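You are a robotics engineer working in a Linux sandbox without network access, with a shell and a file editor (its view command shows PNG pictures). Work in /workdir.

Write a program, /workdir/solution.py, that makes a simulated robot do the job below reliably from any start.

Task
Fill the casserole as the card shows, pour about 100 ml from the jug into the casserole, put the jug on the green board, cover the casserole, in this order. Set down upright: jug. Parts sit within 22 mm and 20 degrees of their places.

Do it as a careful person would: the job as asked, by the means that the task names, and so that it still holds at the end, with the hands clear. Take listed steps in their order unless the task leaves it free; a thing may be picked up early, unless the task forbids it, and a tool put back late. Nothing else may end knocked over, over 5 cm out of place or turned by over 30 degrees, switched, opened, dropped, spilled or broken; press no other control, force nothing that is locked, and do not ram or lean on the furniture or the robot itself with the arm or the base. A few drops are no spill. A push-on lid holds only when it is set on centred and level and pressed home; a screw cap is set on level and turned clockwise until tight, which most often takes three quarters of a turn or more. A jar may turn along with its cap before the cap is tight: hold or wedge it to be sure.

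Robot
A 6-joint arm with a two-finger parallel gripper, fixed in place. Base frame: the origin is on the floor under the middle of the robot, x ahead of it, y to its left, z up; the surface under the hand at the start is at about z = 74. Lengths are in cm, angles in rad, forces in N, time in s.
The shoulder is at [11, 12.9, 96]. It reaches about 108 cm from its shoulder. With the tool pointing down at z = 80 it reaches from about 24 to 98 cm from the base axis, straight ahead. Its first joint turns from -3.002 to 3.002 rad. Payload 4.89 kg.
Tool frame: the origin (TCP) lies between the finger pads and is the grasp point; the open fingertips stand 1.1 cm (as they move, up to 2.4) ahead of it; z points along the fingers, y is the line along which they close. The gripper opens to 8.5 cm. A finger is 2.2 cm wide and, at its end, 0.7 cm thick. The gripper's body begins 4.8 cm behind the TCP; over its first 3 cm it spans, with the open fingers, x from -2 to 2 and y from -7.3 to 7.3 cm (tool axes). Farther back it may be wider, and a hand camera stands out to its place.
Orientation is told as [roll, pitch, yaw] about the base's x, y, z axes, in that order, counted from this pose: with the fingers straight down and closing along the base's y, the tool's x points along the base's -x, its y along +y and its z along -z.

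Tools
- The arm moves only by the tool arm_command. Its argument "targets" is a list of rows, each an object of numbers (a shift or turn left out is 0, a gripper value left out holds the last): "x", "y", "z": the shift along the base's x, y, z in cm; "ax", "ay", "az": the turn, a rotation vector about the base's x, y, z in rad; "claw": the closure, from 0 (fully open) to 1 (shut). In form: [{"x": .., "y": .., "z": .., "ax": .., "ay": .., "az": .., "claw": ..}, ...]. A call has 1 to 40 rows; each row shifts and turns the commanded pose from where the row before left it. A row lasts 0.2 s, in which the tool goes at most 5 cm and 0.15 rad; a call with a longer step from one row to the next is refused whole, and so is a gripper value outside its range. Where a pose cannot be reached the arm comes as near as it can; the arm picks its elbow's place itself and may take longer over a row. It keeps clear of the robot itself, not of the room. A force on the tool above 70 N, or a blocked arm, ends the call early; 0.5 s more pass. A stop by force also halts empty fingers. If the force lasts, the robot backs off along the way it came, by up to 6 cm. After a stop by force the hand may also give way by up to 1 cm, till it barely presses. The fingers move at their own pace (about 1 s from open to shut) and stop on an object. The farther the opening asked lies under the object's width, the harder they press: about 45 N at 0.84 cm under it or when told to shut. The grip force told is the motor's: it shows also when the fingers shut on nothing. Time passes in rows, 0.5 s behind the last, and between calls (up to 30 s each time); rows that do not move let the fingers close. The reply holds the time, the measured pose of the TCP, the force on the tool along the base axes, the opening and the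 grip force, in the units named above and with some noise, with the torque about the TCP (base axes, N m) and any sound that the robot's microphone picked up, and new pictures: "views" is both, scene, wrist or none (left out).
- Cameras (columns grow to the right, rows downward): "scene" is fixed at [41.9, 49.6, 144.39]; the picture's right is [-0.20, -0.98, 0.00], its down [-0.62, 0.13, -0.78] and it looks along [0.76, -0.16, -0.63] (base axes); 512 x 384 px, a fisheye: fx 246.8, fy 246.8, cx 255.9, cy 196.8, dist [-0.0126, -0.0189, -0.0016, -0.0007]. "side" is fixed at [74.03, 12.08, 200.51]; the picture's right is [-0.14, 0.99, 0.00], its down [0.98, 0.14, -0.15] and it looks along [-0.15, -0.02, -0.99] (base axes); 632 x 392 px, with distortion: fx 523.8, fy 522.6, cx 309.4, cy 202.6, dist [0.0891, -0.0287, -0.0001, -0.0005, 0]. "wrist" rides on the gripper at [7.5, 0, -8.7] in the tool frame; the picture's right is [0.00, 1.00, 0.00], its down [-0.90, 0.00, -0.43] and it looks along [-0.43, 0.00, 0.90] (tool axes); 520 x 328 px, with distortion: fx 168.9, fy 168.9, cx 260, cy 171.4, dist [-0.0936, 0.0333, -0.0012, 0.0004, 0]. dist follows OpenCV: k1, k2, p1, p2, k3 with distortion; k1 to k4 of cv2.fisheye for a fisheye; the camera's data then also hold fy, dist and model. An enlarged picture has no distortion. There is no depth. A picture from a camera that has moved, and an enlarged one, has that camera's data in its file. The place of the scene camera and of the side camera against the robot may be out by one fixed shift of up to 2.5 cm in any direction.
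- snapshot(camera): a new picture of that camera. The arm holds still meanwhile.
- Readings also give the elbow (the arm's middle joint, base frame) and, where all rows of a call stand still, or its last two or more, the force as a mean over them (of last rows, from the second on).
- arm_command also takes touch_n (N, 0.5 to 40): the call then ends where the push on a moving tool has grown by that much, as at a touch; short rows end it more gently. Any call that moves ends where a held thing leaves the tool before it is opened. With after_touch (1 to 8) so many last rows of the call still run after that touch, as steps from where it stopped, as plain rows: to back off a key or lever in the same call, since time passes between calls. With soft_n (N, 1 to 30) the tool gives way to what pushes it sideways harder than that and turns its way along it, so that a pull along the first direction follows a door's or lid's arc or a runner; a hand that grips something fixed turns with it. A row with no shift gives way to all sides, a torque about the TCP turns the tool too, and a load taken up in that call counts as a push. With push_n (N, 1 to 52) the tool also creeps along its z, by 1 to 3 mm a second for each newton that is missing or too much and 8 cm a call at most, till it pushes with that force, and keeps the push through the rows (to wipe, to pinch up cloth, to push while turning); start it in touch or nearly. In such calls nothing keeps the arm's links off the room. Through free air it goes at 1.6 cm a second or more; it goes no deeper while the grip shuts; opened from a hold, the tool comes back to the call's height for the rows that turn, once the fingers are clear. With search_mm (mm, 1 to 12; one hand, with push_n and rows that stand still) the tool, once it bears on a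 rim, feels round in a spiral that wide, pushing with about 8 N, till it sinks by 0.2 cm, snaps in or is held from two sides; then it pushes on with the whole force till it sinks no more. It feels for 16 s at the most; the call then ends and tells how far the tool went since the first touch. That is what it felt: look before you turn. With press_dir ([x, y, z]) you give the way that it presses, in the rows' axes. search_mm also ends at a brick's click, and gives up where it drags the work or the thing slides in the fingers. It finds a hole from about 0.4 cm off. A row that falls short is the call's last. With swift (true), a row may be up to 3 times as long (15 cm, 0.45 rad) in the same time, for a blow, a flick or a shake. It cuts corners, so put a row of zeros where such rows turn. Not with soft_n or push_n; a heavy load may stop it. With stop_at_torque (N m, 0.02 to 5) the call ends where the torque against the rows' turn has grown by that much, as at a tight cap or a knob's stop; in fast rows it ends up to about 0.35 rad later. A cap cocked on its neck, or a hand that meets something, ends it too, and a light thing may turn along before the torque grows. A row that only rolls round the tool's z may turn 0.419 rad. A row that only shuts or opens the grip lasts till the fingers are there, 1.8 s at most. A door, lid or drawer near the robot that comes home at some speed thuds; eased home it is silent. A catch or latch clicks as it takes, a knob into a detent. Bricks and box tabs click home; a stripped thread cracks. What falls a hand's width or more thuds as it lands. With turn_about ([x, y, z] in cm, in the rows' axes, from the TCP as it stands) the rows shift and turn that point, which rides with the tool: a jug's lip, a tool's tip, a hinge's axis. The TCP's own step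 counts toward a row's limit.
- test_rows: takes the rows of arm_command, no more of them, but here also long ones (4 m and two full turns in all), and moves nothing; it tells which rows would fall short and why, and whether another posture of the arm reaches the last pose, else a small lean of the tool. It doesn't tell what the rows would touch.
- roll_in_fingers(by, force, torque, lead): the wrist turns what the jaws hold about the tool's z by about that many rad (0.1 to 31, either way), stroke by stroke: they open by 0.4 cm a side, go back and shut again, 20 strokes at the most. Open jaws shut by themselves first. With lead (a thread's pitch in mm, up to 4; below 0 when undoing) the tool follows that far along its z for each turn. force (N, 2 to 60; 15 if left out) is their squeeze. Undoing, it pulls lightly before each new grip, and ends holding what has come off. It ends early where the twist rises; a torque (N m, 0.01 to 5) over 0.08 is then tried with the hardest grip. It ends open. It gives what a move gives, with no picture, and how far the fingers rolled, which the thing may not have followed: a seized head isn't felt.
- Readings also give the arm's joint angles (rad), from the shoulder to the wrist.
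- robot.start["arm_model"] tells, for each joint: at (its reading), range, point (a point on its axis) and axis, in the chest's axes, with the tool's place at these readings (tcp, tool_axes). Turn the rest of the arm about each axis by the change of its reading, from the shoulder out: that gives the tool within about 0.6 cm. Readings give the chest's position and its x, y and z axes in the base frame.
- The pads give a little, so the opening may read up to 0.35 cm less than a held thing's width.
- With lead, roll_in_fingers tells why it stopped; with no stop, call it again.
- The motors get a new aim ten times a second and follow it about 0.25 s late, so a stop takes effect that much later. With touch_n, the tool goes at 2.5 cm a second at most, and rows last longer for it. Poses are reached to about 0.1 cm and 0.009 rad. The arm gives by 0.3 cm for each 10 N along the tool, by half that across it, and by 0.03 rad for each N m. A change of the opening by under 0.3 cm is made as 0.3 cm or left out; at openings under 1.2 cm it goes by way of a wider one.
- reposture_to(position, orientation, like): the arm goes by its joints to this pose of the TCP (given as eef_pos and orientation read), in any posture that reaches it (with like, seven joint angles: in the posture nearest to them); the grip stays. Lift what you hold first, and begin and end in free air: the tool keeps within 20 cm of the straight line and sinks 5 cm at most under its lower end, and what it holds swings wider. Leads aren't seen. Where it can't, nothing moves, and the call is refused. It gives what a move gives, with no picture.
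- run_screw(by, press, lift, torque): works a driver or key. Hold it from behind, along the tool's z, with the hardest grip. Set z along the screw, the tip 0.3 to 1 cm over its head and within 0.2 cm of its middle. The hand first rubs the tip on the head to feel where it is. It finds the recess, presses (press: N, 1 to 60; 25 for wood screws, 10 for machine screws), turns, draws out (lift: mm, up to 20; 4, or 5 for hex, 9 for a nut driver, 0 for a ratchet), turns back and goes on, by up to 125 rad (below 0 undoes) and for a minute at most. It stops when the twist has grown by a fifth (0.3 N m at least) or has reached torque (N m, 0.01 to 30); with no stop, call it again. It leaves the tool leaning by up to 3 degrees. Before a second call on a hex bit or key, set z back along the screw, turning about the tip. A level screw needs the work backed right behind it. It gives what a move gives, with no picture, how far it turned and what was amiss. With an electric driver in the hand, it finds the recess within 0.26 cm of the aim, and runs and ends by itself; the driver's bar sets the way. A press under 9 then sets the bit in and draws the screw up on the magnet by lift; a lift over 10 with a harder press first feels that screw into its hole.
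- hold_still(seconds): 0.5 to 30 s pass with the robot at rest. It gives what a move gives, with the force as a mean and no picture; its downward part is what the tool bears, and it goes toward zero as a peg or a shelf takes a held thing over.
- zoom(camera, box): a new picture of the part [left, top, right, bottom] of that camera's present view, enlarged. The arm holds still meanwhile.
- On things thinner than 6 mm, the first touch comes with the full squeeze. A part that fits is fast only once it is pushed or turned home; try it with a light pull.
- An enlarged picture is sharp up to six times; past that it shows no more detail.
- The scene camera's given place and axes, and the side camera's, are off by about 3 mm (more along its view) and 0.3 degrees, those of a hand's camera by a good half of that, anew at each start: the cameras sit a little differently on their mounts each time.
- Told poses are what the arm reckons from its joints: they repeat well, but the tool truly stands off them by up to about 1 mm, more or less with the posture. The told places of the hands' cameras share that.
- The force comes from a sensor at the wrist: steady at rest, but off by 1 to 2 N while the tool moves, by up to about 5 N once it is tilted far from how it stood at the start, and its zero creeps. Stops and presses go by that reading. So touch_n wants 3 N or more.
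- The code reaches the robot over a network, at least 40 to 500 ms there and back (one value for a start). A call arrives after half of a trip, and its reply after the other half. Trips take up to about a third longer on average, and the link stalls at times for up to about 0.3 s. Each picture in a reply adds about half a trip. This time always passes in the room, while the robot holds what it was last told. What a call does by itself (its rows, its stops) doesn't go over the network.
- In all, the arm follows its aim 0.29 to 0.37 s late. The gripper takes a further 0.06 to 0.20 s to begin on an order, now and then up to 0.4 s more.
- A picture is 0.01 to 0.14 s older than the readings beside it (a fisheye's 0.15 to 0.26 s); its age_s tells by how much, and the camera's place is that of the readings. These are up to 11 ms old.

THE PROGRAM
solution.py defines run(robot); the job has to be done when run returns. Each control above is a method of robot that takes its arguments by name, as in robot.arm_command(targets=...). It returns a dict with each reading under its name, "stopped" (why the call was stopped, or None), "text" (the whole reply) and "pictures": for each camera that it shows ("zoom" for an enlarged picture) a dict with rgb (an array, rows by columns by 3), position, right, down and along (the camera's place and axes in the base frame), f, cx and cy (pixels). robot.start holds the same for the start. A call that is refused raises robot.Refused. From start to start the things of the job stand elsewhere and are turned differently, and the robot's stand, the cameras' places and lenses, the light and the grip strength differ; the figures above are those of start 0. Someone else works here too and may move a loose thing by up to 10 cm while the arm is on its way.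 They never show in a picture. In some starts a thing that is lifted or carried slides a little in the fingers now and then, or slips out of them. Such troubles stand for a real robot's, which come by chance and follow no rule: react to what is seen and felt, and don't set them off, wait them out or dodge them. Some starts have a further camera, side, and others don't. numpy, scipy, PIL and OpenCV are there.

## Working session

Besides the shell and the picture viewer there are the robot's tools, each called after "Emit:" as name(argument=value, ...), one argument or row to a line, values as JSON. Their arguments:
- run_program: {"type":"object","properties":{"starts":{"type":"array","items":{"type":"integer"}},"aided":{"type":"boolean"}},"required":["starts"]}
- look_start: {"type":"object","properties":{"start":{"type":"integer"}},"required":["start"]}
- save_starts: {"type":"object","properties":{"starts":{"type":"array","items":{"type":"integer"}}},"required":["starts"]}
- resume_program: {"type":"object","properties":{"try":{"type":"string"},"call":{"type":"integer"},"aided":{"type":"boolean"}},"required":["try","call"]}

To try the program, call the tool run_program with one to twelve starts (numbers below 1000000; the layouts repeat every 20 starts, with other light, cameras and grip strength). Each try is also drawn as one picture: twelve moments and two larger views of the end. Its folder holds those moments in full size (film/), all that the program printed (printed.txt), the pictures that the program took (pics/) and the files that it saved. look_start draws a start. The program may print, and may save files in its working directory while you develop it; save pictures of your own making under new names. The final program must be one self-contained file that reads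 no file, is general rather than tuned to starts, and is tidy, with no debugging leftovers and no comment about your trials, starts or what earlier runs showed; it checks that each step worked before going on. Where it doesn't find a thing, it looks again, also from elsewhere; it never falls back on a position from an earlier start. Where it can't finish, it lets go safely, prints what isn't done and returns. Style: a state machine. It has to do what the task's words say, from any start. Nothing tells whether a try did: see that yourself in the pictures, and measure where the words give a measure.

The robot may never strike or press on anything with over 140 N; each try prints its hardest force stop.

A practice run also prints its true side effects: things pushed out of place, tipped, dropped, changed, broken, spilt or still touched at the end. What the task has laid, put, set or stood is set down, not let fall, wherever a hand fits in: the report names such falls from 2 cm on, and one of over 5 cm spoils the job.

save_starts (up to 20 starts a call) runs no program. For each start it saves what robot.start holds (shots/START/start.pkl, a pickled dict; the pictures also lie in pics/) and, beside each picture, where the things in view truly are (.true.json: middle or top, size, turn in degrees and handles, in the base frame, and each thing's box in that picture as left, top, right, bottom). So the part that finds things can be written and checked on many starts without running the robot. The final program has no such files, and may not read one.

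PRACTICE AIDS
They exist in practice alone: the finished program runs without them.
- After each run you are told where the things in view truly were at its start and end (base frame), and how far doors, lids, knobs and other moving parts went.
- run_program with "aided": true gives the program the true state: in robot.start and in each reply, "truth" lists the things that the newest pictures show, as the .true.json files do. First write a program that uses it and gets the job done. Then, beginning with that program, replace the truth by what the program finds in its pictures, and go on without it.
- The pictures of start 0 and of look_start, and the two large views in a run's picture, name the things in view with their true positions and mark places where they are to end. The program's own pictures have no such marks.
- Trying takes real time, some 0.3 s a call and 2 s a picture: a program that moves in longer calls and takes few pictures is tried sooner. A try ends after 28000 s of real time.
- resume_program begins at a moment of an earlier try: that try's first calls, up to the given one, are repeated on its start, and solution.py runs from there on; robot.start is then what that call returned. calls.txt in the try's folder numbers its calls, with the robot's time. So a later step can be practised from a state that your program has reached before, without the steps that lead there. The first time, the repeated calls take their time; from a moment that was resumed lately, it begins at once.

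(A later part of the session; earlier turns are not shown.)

View /workdir/v/fill.png

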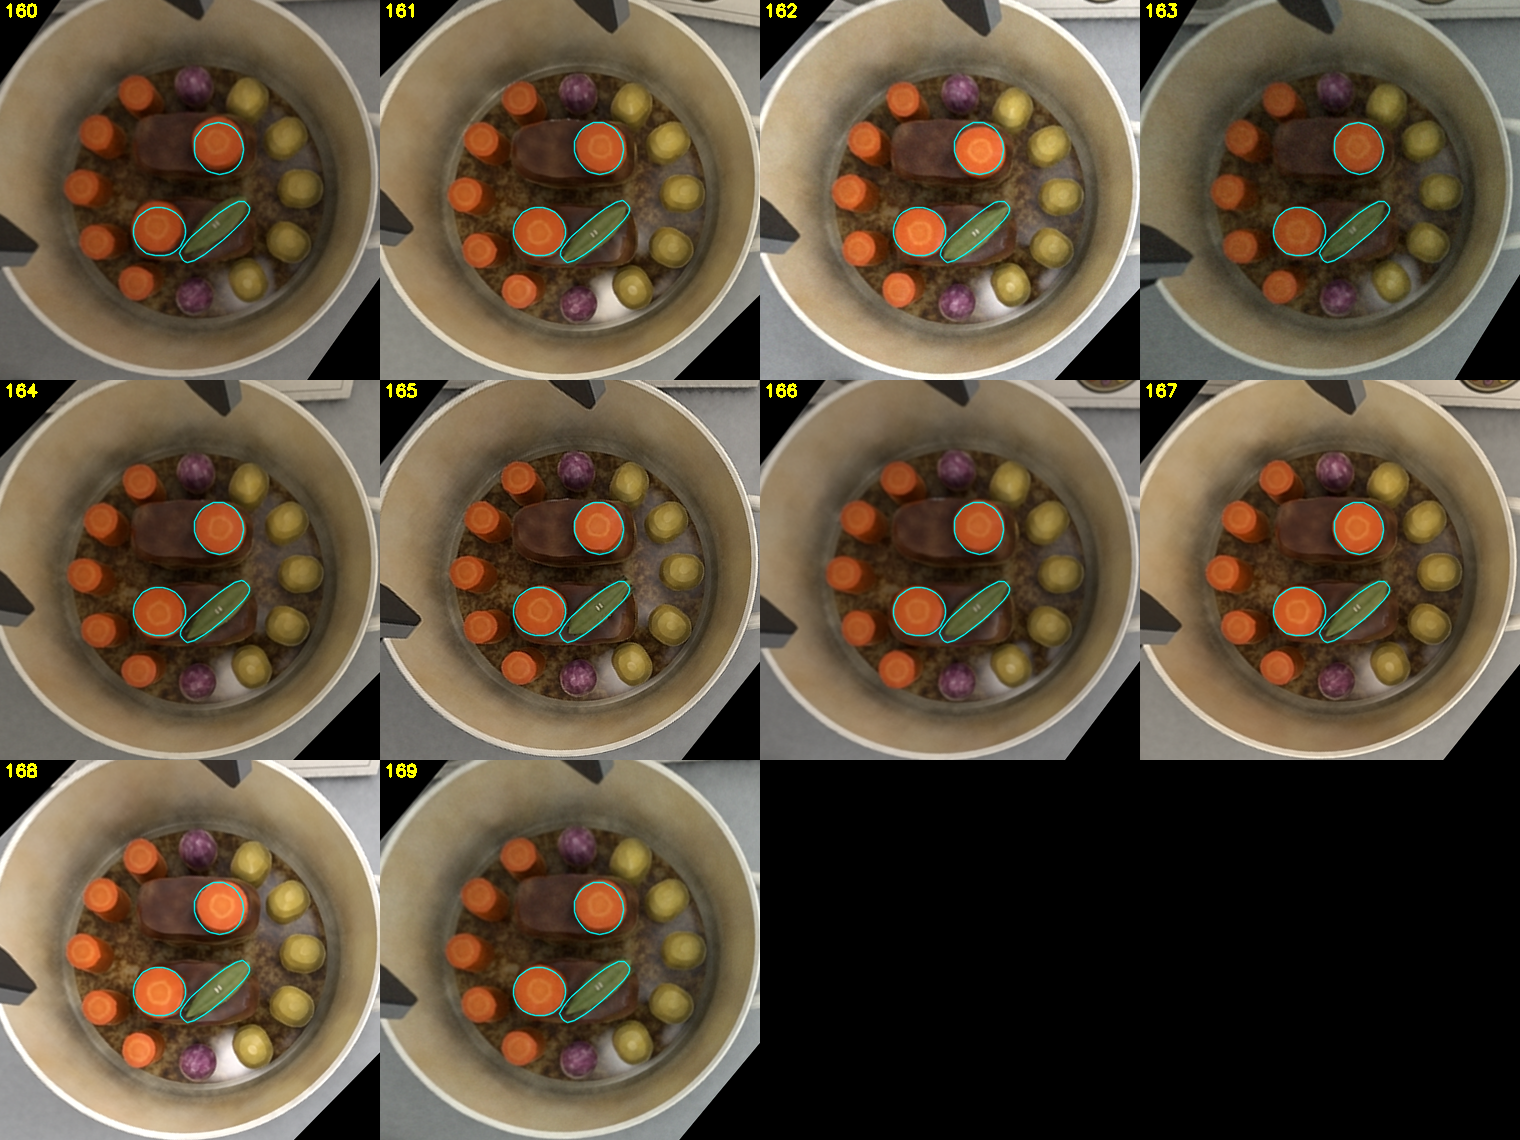

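View /workdir/v/jl.png

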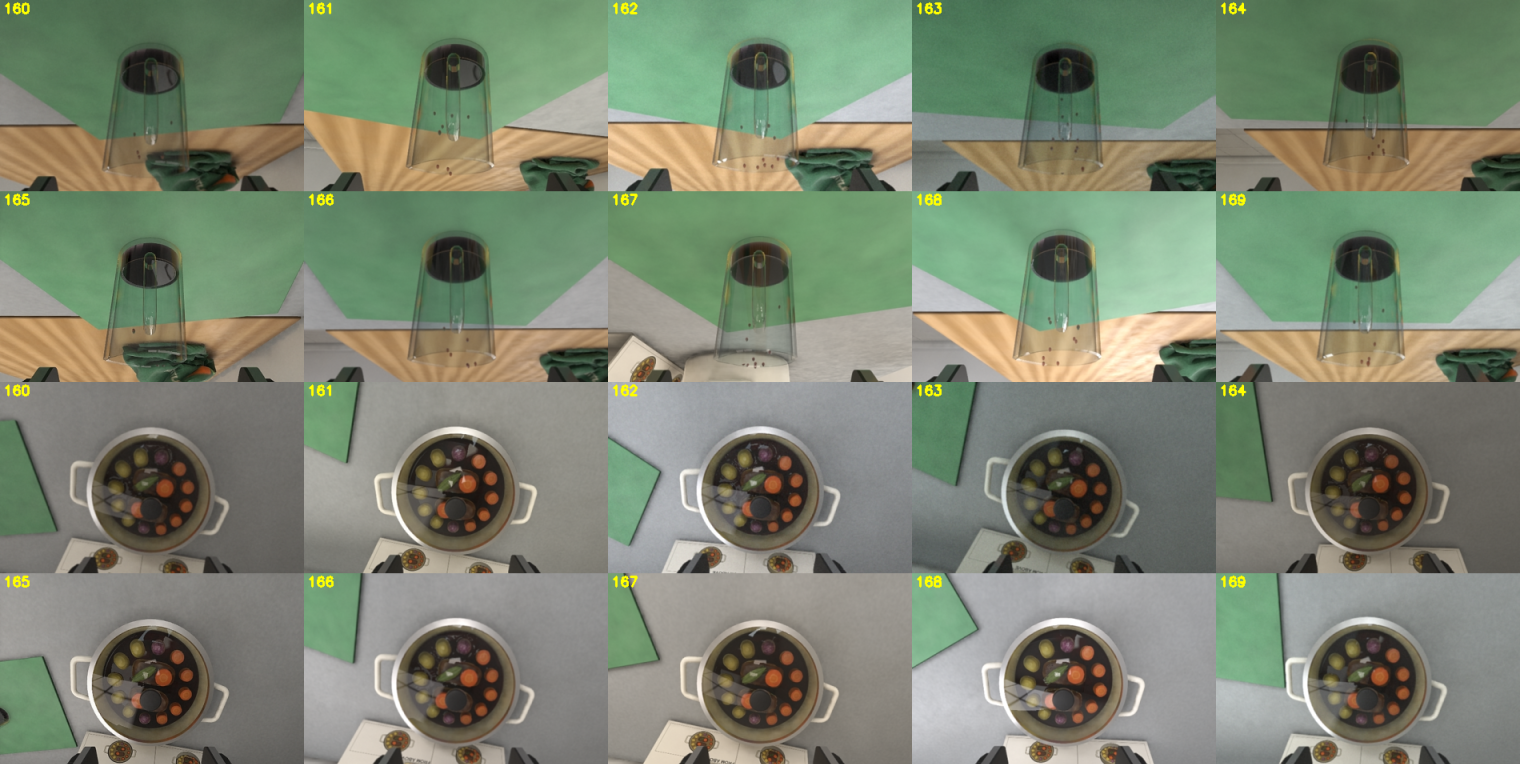

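View /workdir/v/a.png

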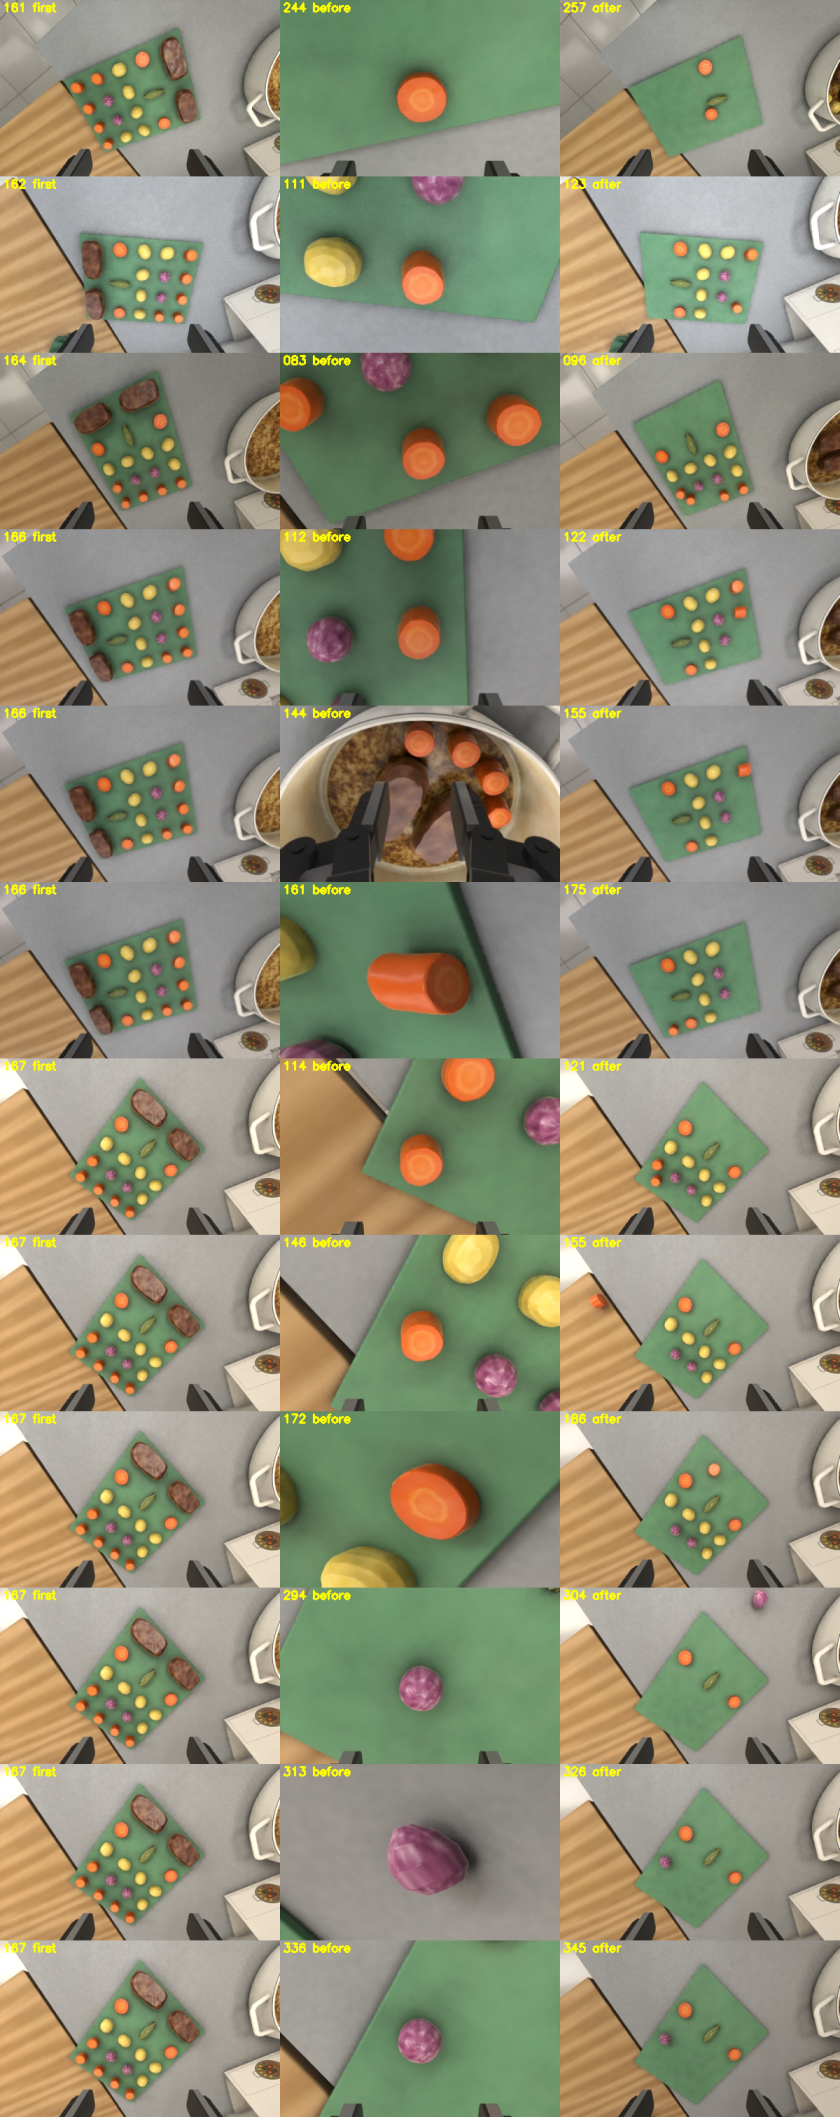

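Emit:
run_program(
  starts=[170,171,172,173,174,175,176,177,178,179],
)

```text
start 170: the program ran to its end; ended at 665 s after 304 calls; force stops 0; side effects: none; picture: runs/066_start170/film.png
truly, at the start (base frame, cm): casserole middle [64.3, 14.3, 78.3], turned -89.0 degrees; seared beef joint middle [56.6, -32.3, 76.7], turned 100.0 degrees; seared beef joint middle [55.2, -19.4, 76.7], turned 94.0 degrees; carrot chunk middle [83.5, -32.4, 76.2], turned 153.0 degrees; carrot chunk middle [82.8, -26.0, 76.2], turned 100.0 degrees; carrot chunk middle [82.1, -19.7, 76.2], turned -120.0 degrees; carrot chunk middle [81.4, -13.3, 76.2], turned 149.0 degrees; carrot chunk middle [77.2, -33.1, 76.2], turned 142.0 degrees; potato half middle [71.0, -33.8, 76.0], turned -172.0 degrees; potato half middle [70.3, -27.5, 76.0], turned -82.0 degrees; potato half middle [69.5, -21.1, 76.0], turned -148.0 degrees; potato half middle [68.8, -14.7, 76.0], turned 132.0 degrees; potato half middle [75.1, -14.0, 76.0], turned -157.0 degrees; peeled shallot middle [76.5, -26.7, 76.4], turned 103.0 degrees; peeled shallot middle [75.8, -20.4, 76.4], turned -176.0 degrees; carrot round middle [64.3, -34.6, 75.4], turned -150.0 degrees
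truly, at the end (base frame, cm): casserole middle [64.3, 14.3, 78.3], turned -89.0 degrees; seared beef joint middle [67.7, 14.7, 76.4], turned 90.0 degrees; seared beef joint middle [61.1, 14.2, 76.4], turned 91.0 degrees; carrot chunk middle [71.9, 18.9, 75.9], turned -153.0 degrees; carrot chunk middle [68.6, 22.0, 75.9], turned 180.0 degrees; carrot chunk middle [59.7, 22.2, 75.9], turned -164.0 degrees; carrot chunk middle [56.5, 18.8, 75.9], turned 100.0 degrees; carrot chunk middle [64.2, 23.4, 75.9], turned 77.0 degrees; potato half middle [72.1, 10.0, 75.8], turned 147.0 degrees; potato half middle [64.7, 5.4, 75.8], turned -87.0 degrees; potato half middle [60.0, 6.4, 75.8], turned -120.0 degrees; potato half middle [56.6, 9.6, 75.8], turned -152.0 degrees; potato half middle [69.0, 6.9, 75.8], turned 120.0 degrees; peeled shallot middle [73.1, 14.5, 76.2], turned 125.0 degrees; peeled shallot middle [55.3, 14.2, 76.2], turned -160.0 degrees; carrot round middle [67.5, 12.2, 78.9], turned -124.0 degrees
Done: filled, 101 ml poured, the jug on the board, the lid on.

start 171: the program ran to its end; ended at 637 s after 318 calls; force stops 0; side effects: none; picture: runs/066_start171/film.png
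truly, at the start (base frame, cm): casserole middle [64.0, 19.6, 78.3], turned -93.0 degrees; seared beef joint middle [35.7, -20.4, 76.7], turned 91.0 degrees; seared beef joint middle [36.1, -7.5, 76.7], turned 86.0 degrees; carrot chunk middle [62.2, -24.5, 76.2], turned 145.0 degrees; carrot chunk middle [62.5, -18.1, 76.2], turned 91.0 degrees; carrot chunk middle [62.7, -11.7, 76.2], turned -129.0 degrees; carrot chunk middle [62.9, -5.3, 76.2], turned 141.0 degrees; carrot chunk middle [55.9, -24.3, 76.2], turned 133.0 degrees; potato half middle [49.6, -24.0, 76.0], turned 179.0 degrees; potato half middle [49.9, -17.6, 76.0], turned -90.0 degrees; potato half middle [50.1, -11.3, 76.0], turned -156.0 degrees; potato half middle [50.3, -4.9, 76.0], turned 124.0 degrees; potato half middle [56.6, -5.1, 76.0], turned -165.0 degrees; peeled shallot middle [56.2, -17.9, 76.4], turned 95.0 degrees; peeled shallot middle [56.4, -11.5, 76.4], turned 175.0 degrees; carrot round middle [42.9, -23.8, 75.4], turned -159.0 degrees
truly, at the end (base frame, cm): casserole middle [64.0, 19.6, 78.3], turned -93.0 degrees; seared beef joint middle [67.4, 19.5, 76.4], turned 86.0 degrees; seared beef joint middle [60.7, 19.8, 76.4], turned 88.0 degrees; carrot chunk middle [72.0, 23.6, 75.9], turned -164.0 degrees; carrot chunk middle [68.8, 26.9, 75.9], turned 170.0 degrees; carrot chunk middle [64.5, 28.4, 75.9], turned -30.0 degrees; carrot chunk middle [59.9, 27.6, 75.9], turned 83.0 degrees; carrot chunk middle [56.5, 24.5, 75.9], turned 126.0 degrees; potato half middle [68.1, 11.7, 75.8], turned 115.0 degrees; potato half middle [59.3, 12.0, 75.8], turned -121.0 degrees; potato half middle [63.6, 10.5, 75.8], turned -95.0 degrees; potato half middle [56.0, 15.5, 75.8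], turned -155.0 degrees; potato half middle [71.6, 14.6, 75.8], turned 142.0 degrees; peeled shallot middle [72.8, 19.1, 76.2], turned 111.0 degrees; peeled shallot middle [55.0, 20.0, 76.2], turned -175.0 degrees; carrot round middle [67.1, 17.2, 78.9], turned -134.0 degrees
Trying again: the fingers met something over the carrot chunk.
Done: filled, 101 ml poured, the jug on the board, the lid on.

start 172: the program ran to its end; ended at 699 s after 339 calls; force stops 0; side effects: none; picture: runs/066_start172/film.png
truly, at the start (base frame, cm): casserole middle [70.5, -42.7, 78.3], turned -138.0 degrees; seared beef joint middle [47.8, -53.7, 76.7], turned -47.0 degrees; seared beef joint middle [56.3, -63.6, 76.7], turned -52.0 degrees; carrot chunk middle [25.5, -68.6, 76.2], turned 7.0 degrees; carrot chunk middle [29.6, -73.5, 76.2], turned -46.0 degrees; carrot chunk middle [33.8, -78.4, 76.2], turned 94.0 degrees; carrot chunk middle [37.9, -83.2, 76.2], turned 3.0 degrees; carrot chunk middle [30.3, -64.5, 76.2], turned -4.0 degrees; potato half middle [35.1, -60.5, 76.0], turned 42.0 degrees; potato half middle [39.2, -65.3, 76.0], turned 132.0 degrees; potato half middle [43.4, -70.2, 76.0], turned 66.0 degrees; potato half middle [47.5, -75.1, 76.0], turned -14.0 degrees; potato half middle [42.7, -79.2, 76.0], turned 57.0 degrees; peeled shallot middle [34.4, -69.4, 76.4], turned -43.0 degrees; peeled shallot middle [38.6, -74.3, 76.4], turned 38.0 degrees; carrot round middle [40.2, -56.1, 75.4], turned 64.0 degrees
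truly, at the end (base frame, cm): casserole middle [70.5, -42.7, 78.3], turned -138.0 degrees; seared beef joint middle [68.2, -40.4, 76.4], turned 42.0 degrees; seared beef joint middle [72.7, -45.3, 76.4], turned 42.0 degrees; carrot chunk middle [73.3, -34.3, 75.9], turned -28.0 degrees; carrot chunk middle [77.1, -36.7, 75.9], turned -112.0 degrees; carrot chunk middle [79.0, -40.9, 75.9], turned 178.0 degrees; carrot chunk middle [78.9, -45.4, 75.9], turned 55.0 degrees; carrot chunk middle [68.6, -34.1, 75.9], turned -12.0 degrees; potato half middle [61.8, -40.1, 75.8], turned 156.0 degrees; potato half middle [61.6, -44.9, 75.8], turned -169.0 degrees; potato half middle [64.0, -48.8, 75.8], turned 41.0 degrees; potato half middle [68.0, -51.3, 75.8], turned -106.0 degrees; potato half middle [72.4, -51.5, 75.8], turned 105.0 degrees; peeled shallot middle [64.3, -36.1, 76.2], turned -34.0 degrees; peeled shallot middle [76.4, -49.2, 76.2], turned 57.0 degrees; carrot round middle [70.0, -38.8, 78.9], turned 70.0 degrees
Trying again: the arm was stopped (stopped in row 6: the held thing left the tool; the commanded pose is now the measured one).
Trying again: the fingers closed on no shallot.
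Done: filled, 99 ml poured, the jug on the board, the lid on.

start 173: the program ran to its end; ended at 668 s after 304 calls; force stops 0; side effects: none; picture: runs/066_start173/film.png
truly, at the start (base frame, cm): casserole middle [69.2, 18.6, 78.3], turned -89.0 degrees; seared beef joint middle [65.3, -16.1, 76.7], turned -104.0 degrees; seared beef joint middle [61.5, -28.5, 76.7], turned -109.0 degrees; carrot chunk middle [40.7, -5.2, 76.2], turned -50.0 degrees; carrot chunk middle [38.9, -11.4, 76.2], turned -104.0 degrees; carrot chunk middle [37.0, -17.5, 76.2], turned 36.0 degrees; carrot chunk middle [35.1, -23.6, 76.2], turned -54.0 degrees; carrot chunk middle [46.8, -7.1, 76.2], turned -62.0 degrees; potato half middle [52.8, -9.0, 76.0], turned -16.0 degrees; potato half middle [50.9, -15.1, 76.0], turned 74.0 degrees; potato half middle [49.0, -21.2, 76.0], turned 9.0 degrees; potato half middle [47.1, -27.3, 76.0], turned -71.0 degrees; potato half middle [41.1, -25.4, 76.0], turned -1.0 degrees; peeled shallot middle [44.9, -13.2, 76.4], turned -101.0 degrees; peeled shallot middle [43.0, -19.3, 76.4], turned -20.0 degrees; carrot round middle [59.2, -10.9, 75.4], turned 6.0 degrees
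truly, at the end (base frame, cm): casserole middle [69.2, 18.6, 78.3], turned -89.0 degrees; seared beef joint middle [72.6, 18.7, 76.4], turned -90.0 degrees; seared beef joint middle [65.9, 18.6, 76.4], turned -89.0 degrees; carrot chunk middle [73.7, 26.2, 75.9], turned 18.0 degrees; carrot chunk middle [69.3, 27.4, 75.9], turned 6.0 degrees; carrot chunk middle [64.7, 26.4, 75.9], turned 6.0 degrees; carrot chunk middle [76.8, 23.1, 75.9], turned 16.0 degrees; carrot chunk middle [61.5, 23.0, 75.9], turned -82.0 degrees; potato half middle [69.5, 9.8, 75.8], turned -86.0 degrees; potato half middle [65.0, 10.6, 75.8], turned 64.0 degrees; potato half middle [74.0, 11.1, 75.8], turned -57.0 degrees; potato half middle [77.1, 14.1, 75.8], turned -29.0 degrees; potato half middle [61.5, 14.0, 75.8], turned 29.0 degrees; peeled shallot middle [60.2, 18.5, 76.2], turned -81.0 degrees; peeled shallot middle [78.0, 18.6, 76.2], turned 8.0 degrees; carrot round middle [66.0, 20.9, 78.9], turned 12.0 degrees
Done: filled, 100 ml poured, the jug on the board, the lid on.

start 174: the program ran to its end; ended at 755 s after 339 calls; force stops 0; side effects: none; picture: runs/066_start174/film.png
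truly, at the start (base frame, cm): casserole middle [68.7, 12.0, 78.3], turned -92.0 degrees; seared beef joint middle [73.1, -45.7, 76.7], turned 139.0 degrees; seared beef joint middle [63.7, -36.7, 76.7], turned 134.0 degrees; carrot chunk middle [93.8, -28.6, 76.2], turned -167.0 degrees; carrot chunk middle [89.2, -24.1, 76.2], turned 140.0 degrees; carrot chunk middle [84.5, -19.7, 76.2], turned -81.0 degrees; carrot chunk middle [79.9, -15.3, 76.2], turned -171.0 degrees; carrot chunk middle [89.4, -33.1, 76.2], turned -178.0 degrees; potato half middle [85.1, -37.7, 76.0], turned -133.0 degrees; potato half middle [80.4, -33.2, 76.0], turned -42.0 degrees; potato half middle [75.8, -28.8, 76.0], turned -108.0 degrees; potato half middle [71.2, -24.4, 76.0], turned 172.0 degrees; potato half middle [75.6, -19.8, 76.0], turned -117.0 degrees; peeled shallot middle [84.8, -28.7, 76.4], turned 143.0 degrees; peeled shallot middle [80.2, -24.3, 76.4], turned -137.0 degrees; carrot round middle [80.4, -42.5, 75.4], turned -110.0 degrees
truly, at the end (base frame, cm): casserole middle [68.7, 12.0, 78.3], turned -92.0 degrees; seared beef joint middle [72.2, 12.2, 76.4], turned 86.0 degrees; seared beef joint middle [65.4, 12.2, 76.4], turned 88.0 degrees; carrot chunk middle [73.5, 19.7, 75.9], turned 83.0 degrees; carrot chunk middle [69.1, 20.8, 75.9], turned -107.0 degrees; carrot chunk middle [64.5, 20.0, 75.9], turned -129.0 degrees; carrot chunk middle [61.1, 16.8, 75.9], turned 165.0 degrees; carrot chunk middle [76.5, 16.2, 75.9], turned -129.0 degrees; potato half middle [76.3, 7.3, 75.8], turned 142.0 degrees; potato half middle [73.1, 4.2, 75.8], turned -60.0 degrees; potato half middle [68.7, 3.1, 75.8], turned -90.0 degrees; potato half middle [64.1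, 4.2, 75.8], turned -128.0 degrees; potato half middle [60.9, 7.7, 75.8], turned -153.0 degrees; peeled shallot middle [77.4, 11.7, 76.2], turned 161.0 degrees; peeled shallot middle [59.7, 12.3, 76.2], turned -120.0 degrees; carrot round middle [71.8, 9.7, 78.9], turned -87.0 degrees
Trying again: the arm was stopped (stopped in row 6: the held thing left the tool; the commanded pose is now the measured one).
Trying again: the fingers closed on no carrot chunk.
Done: filled, 100 ml poured, the jug on the board, the lid on.

start 175: the program ran to its end; ended at 711 s after 340 calls; force stops 0; side effects: none; picture: runs/066_start175/film.png
truly, at the start (base frame, cm): casserole middle [66.0, -39.8, 78.3], turned -134.0 degrees; seared beef joint middle [19.1, -61.5, 76.7], turned 58.0 degrees; seared beef joint middle [26.6, -50.9, 76.7], turned 52.0 degrees; carrot chunk middle [39.0, -79.5, 76.2], turned 111.0 degrees; carrot chunk middle [42.7, -74.3, 76.2], turned 58.0 degrees; carrot chunk middle [46.5, -69.1, 76.2], turned -162.0 degrees; carrot chunk middle [50.2, -63.9, 76.2], turned 107.0 degrees; carrot chunk middle [33.9, -75.9, 76.2], turned 100.0 degrees; potato half middle [28.8, -72.2, 76.0], turned 146.0 degrees; potato half middle [32.5, -67.0, 76.0], turned -124.0 degrees; potato half middle [36.2, -61.8, 76.0], turned 170.0 degrees; potato half middle [39.9, -56.6, 76.0], turned 91.0 degrees; potato half middle [45.0, -60.3, 76.0], turned 161.0 degrees; peeled shallot middle [37.6, -70.7, 76.4], turned 61.0 degrees; peeled shallot middle [41.3, -65.5, 76.4], turned 142.0 degrees; carrot round middle [23.3, -68.3, 75.4], turned 168.0 degrees
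truly, at the end (base frame, cm): casserole middle [65.8, -39.5, 78.3], turned -134.0 degrees; seared beef joint middle [68.5, -41.7, 76.4], turned 46.0 degrees; seared beef joint middle [63.5, -37.3, 76.4], turned 47.0 degrees; carrot chunk middle [74.5, -41.6, 75.9], turned 166.0 degrees; carrot chunk middle [74.3, -37.1, 75.9], turned 138.0 degrees; carrot chunk middle [67.9, -30.8, 75.9], turned 155.0 degrees; carrot chunk middle [63.3, -30.9, 75.9], turned 90.0 degrees; carrot chunk middle [72.1, -33.0, 75.9], turned 36.0 degrees; potato half middle [68.4, -48.2, 75.8], turned 108.0 degrees; potato half middle [59.8, -46.2, 75.8], turned -129.0 degrees; potato half middle [57.2, -42.3, 75.8], turned -171.0 degrees; potato half middle [57.1, -37.5, 75.8], turned 164.0 degrees; potato half middle [64.0, -48.2, 75.8], turned 74.0 degrees; peeled shallot middle [72.2, -45.6, 76.2], turned 85.0 degrees; peeled shallot middle [59.2, -33.4, 76.2], turned 160.0 degrees; carrot round middle [66.5, -43.2, 78.9], turned -165.0 degrees
Trying again: the arm was stopped (stopped in row 6: the held thing left the tool; the commanded pose is now the measured one).
Trying again: the fingers closed on no potato half.
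Done: filled, 101 ml poured, the jug on the board, the lid on.

start 176: the program ran to its end; ended at 670 s after 306 calls; force stops 0; side effects: none; picture: runs/066_start176/film.png
truly, at the start (base frame, cm): casserole middle [69.3, 27.5, 78.3], turned -89.0 degrees; seared beef joint middle [55.7, -2.9, 76.7], turned -34.0 degrees; seared beef joint middle [66.1, -10.8, 76.7], turned -39.0 degrees; carrot chunk middle [37.1, -22.4, 76.2], turned 20.0 degrees; carrot chunk middle [42.2, -26.2, 76.2], turned -34.0 degrees; carrot chunk middle [47.3, -30.1, 76.2], turned 106.0 degrees; carrot chunk middle [52.4, -33.9, 76.2], turned 16.0 degrees; carrot chunk middle [40.9, -17.3, 76.2], turned 8.0 degrees; potato half middle [44.7, -12.3, 76.0], turned 54.0 degrees; potato half middle [49.8, -16.2, 76.0], turned 144.0 degrees; potato half middle [54.9, -20.0, 76.0], turned 79.0 degrees; potato half middle [60.0, -23.9, 76.0], turned -1.0 degrees; potato half middle [56.2, -28.9, 76.0], turned 70.0 degrees; peeled shallot middle [46.0, -21.2, 76.4], turned -31.0 degrees; peeled shallot middle [51.1, -25.1, 76.4], turned 50.0 degrees; carrot round middle [48.7, -7.0, 75.4], turned 76.0 degrees
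truly, at the end (base frame, cm): casserole middle [69.3, 27.5, 78.3], turned -89.0 degrees; seared beef joint middle [66.1, 27.5, 76.4], turned -90.0 degrees; seared beef joint middle [72.8, 27.7, 76.4], turned -90.0 degrees; carrot chunk middle [61.6, 31.9, 75.9], turned 26.0 degrees; carrot chunk middle [69.3, 36.5, 75.9], turned -87.0 degrees; carrot chunk middle [73.7, 35.2, 75.9], turned -156.0 degrees; carrot chunk middle [76.9, 32.0, 75.9], turned 83.0 degrees; carrot chunk middle [64.8, 35.2, 75.9], turned -24.0 degrees; potato half middle [61.7, 22.8, 75.8], turned 34.0 degrees; potato half middle [65.1, 19.5, 75.8], turned -121.0 degrees; potato half middle [69.7, 18.5, 75.8], turned 93.0 degrees; potato half middle [77.1, 23.2, 75.8], turned -26.0 degrees; potato half middle [74.1, 19.8, 75.8], turned 122.0 degrees; peeled shallot middle [60.3, 27.3, 76.2], turned -1.0 degrees; peeled shallot middle [78.2, 27.6, 76.2], turned 80.0 degrees; carrot round middle [66.1, 29.7, 78.9], turned 80.0 degrees
Done: filled, 100 ml poured, the jug on the board, the lid on.

start 177: the program ran to its end; ended at 656 s after 305 calls; force stops 0; side effects: none; picture: runs/066_start177/film.png
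truly, at the start (base frame, cm): casserole middle [70.1, -42.1, 78.3], turned -138.0 degrees; seared beef joint middle [28.9, -50.5, 76.7], turned -12.0 degrees; seared beef joint middle [41.5, -53.8, 76.7], turned -17.0 degrees; carrot chunk middle [19.1, -75.5, 76.2], turned 42.0 degrees; carrot chunk middle [25.3, -77.1, 76.2], turned -11.0 degrees; carrot chunk middle [31.4, -78.8, 76.2], turned 128.0 degrees; carrot chunk middle [37.6, -80.4, 76.2], turned 38.0 degrees; carrot chunk middle [20.7, -69.4, 76.2], turned 31.0 degrees; potato half middle [22.3, -63.3, 76.0], turned 76.0 degrees; potato half middle [28.5, -65.0, 76.0], turned 167.0 degrees; potato half middle [34.7, -66.6, 76.0], turned 101.0 degrees; potato half middle [40.9, -68.3, 76.0], turned 21.0 degrees; potato half middle [39.2, -74.3, 76.0], turned 92.0 degrees; peeled shallot middle [26.9, -71.0, 76.4], turned -8.0 degrees; peeled shallot middle [33.1, -72.7, 76.4], turned 72.0 degrees; carrot round middle [24.0, -56.8, 75.4], turned 98.0 degrees
truly, at the end (base frame, cm): casserole middle [70.1, -42.1, 78.3], turned -138.0 degrees; seared beef joint middle [67.8, -39.7, 76.4], turned 40.0 degrees; seared beef joint middle [72.1, -44.7, 76.4], turned 42.0 degrees; carrot chunk middle [73.0, -33.5, 75.9], turned 13.0 degrees; carrot chunk middle [76.7, -36.1, 75.9], turned -74.0 degrees; carrot chunk middle [78.6, -40.4, 75.9], turned -148.0 degrees; carrot chunk middle [78.5, -44.8, 75.9], turned 88.0 degrees; carrot chunk middle [68.3, -33.2, 75.9], turned 30.0 degrees; potato half middle [61.4, -39.2, 75.8], turned 161.0 degrees; potato half middle [61.2, -44.0, 75.8], turned -168.0 degrees; potato half middle [63.5, -48.2, 75.8], turned 44.0 degrees; potato half middle [67.3, -50.7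, 75.8], turned 73.0 degrees; potato half middle [71.7, -50.8, 75.8], turned 99.0 degrees; peeled shallot middle [64.1, -35.3, 76.2], turned 17.0 degrees; peeled shallot middle [75.8, -48.7, 76.2], turned 93.0 degrees; carrot round middle [69.6, -38.1, 78.9], turned 116.0 degrees
Done: filled, 100 ml poured, the jug on the board, the lid on.

start 178: the program ran to its end; ended at 643 s after 320 calls; force stops 0; side effects: none; picture: runs/066_start178/film.png
truly, at the start (base frame, cm): casserole middle [60.8, -44.2, 78.3], turned -133.0 degrees; seared beef joint middle [13.4, -68.8, 76.7], turned 72.0 degrees; seared beef joint middle [18.1, -56.7, 76.7], turned 67.0 degrees; carrot chunk middle [37.2, -81.4, 76.2], turned 126.0 degrees; carrot chunk middle [39.5, -75.4, 76.2], turned 72.0 degrees; carrot chunk middle [41.8, -69.4, 76.2], turned -148.0 degrees; carrot chunk middle [44.1, -63.5, 76.2], turned 122.0 degrees; carrot chunk middle [31.3, -79.1, 76.2], turned 114.0 degrees; potato half middle [25.4, -76.8, 76.0], turned 160.0 degrees; potato half middle [27.8, -70.8, 76.0], turned -110.0 degrees; potato half middle [30.1, -64.9, 76.0], turned -175.0 degrees; potato half middle [32.4, -58.9, 76.0], turned 105.0 degrees; potato half middle [38.3, -61.2, 76.0], turned 175.0 degrees; peeled shallot middle [33.6, -73.1, 76.4], turned 75.0 degrees; peeled shallot middle [35.9, -67.1, 76.4], turned 156.0 degrees; carrot round middle [19.2, -74.4, 75.4], turned -178.0 degrees
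truly, at the end (base frame, cm): casserole middle [60.8, -44.2, 78.3], turned -133.0 degrees; seared beef joint middle [63.4, -46.3, 76.4], turned 46.0 degrees; seared beef joint middle [58.3, -42.1, 76.4], turned 47.0 degrees; carrot chunk middle [69.4, -46.2, 75.9], turned -178.0 degrees; carrot chunk middle [69.2, -41.7, 75.9], turned 155.0 degrees; carrot chunk middle [62.8, -35.5, 75.9], turned 172.0 degrees; carrot chunk middle [58.2, -35.7, 75.9], turned 107.0 degrees; carrot chunk middle [66.9, -37.7, 75.9], turned 56.0 degrees; potato half middle [63.4, -52.8, 75.8], turned 105.0 degrees; potato half middle [58.9, -52.9, 75.8], turned -102.0 degrees; potato half middle [52.1, -47.0, 75.8], turned -164.0 degrees; potato half middle [51.9, -42.2, 75.8], turned 164.0 degrees; potato half middle [54.7, -50.9, 75.8], turned -134.0 degrees; peeled shallot middle [67.2, -50.2, 76.2], turned 101.0 degrees; peeled shallot middle [54.2, -38.1, 76.2], turned 180.0 degrees; carrot round middle [61.6, -47.9, 78.9], turned -179.0 degrees
Trying again: the arm was stopped (stopped in row 6: the held thing left the tool; the commanded pose is now the measured one).
Done: filled, 100 ml poured, the jug on the board, the lid on.

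start 179: the program ran to its end; ended at 643 s after 304 calls; force stops 0; side effects: none; picture: runs/066_start179/film.png
truly, at the start (base frame, cm): casserole middle [67.8, 13.4, 78.3], turned -90.0 degrees; seared beef joint middle [47.6, -29.0, 76.7], turned 59.0 degrees; seared beef joint middle [54.9, -18.3, 76.7], turned 53.0 degrees; carrot chunk middle [67.8, -46.7, 76.2], turned 113.0 degrees; carrot chunk middle [71.4, -41.4, 76.2], turned 59.0 degrees; carrot chunk middle [75.1, -36.1, 76.2], turned -161.0 degrees; carrot chunk middle [78.7, -30.9, 76.2], turned 108.0 degrees; carrot chunk middle [62.6, -43.1, 76.2], turned 101.0 degrees; potato half middle [57.4, -39.6, 76.0], turned 147.0 degrees; potato half middle [61.1, -34.3, 76.0], turned -123.0 degrees; potato half middle [64.7, -29.0, 76.0], turned 171.0 degrees; potato half middle [68.3, -23.7, 76.0], turned 92.0 degrees; potato half middle [73.5, -27.3, 76.0], turned 162.0 degrees; peeled shallot middle [66.2, -37.9, 76.4], turned 62.0 degrees; peeled shallot middle [69.9, -32.6, 76.4], turned 143.0 degrees; carrot round middle [51.9, -35.8, 75.4], turned 169.0 degrees
truly, at the end (base frame, cm): casserole middle [67.8, 13.4, 78.3], turned -90.0 degrees; seared beef joint middle [64.5, 13.6, 76.4], turned 88.0 degrees; seared beef joint middle [71.2, 13.3, 76.4], turned 89.0 degrees; carrot chunk middle [67.8, 22.3, 75.9], turned 58.0 degrees; carrot chunk middle [72.3, 21.0, 75.9], turned 151.0 degrees; carrot chunk middle [75.5, 17.7, 75.9], turned -104.0 degrees; carrot chunk middle [63.4, 21.2, 75.9], turned 70.0 degrees; carrot chunk middle [60.0, 18.0, 75.9], turned 107.0 degrees; potato half middle [63.3, 5.4, 75.8], turned -124.0 degrees; potato half middle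 [60.0, 8.9, 75.8], turned -151.0 degrees; potato half middle [72.4, 5.7, 75.8], turned 118.0 degrees; potato half middle [67.8, 4.5, 75.8], turned 90.0 degrees; potato half middle [75.4, 8.7, 75.8], turned 150.0 degrees; peeled shallot middle [58.7, 13.4, 76.2], turned 94.0 degrees; peeled shallot middle [76.7, 13.2, 76.2], turned 169.0 degrees; carrot round middle [64.7, 15.6, 78.9], turned 171.0 degrees
Done: filled, 100 ml poured, the jug on the board, the lid on.
```

```bash
cd /workdir && cmp solution.py /tmp/final_064.py && echo same && python dev/verify.py 066 && ls v
```

```text
same
a.png
b.png
fill.png
jl.png
jug.png
lid.png
scene0.png
scene1.png
side0.png
side1.png
wrist0.png
wrist1.png
```

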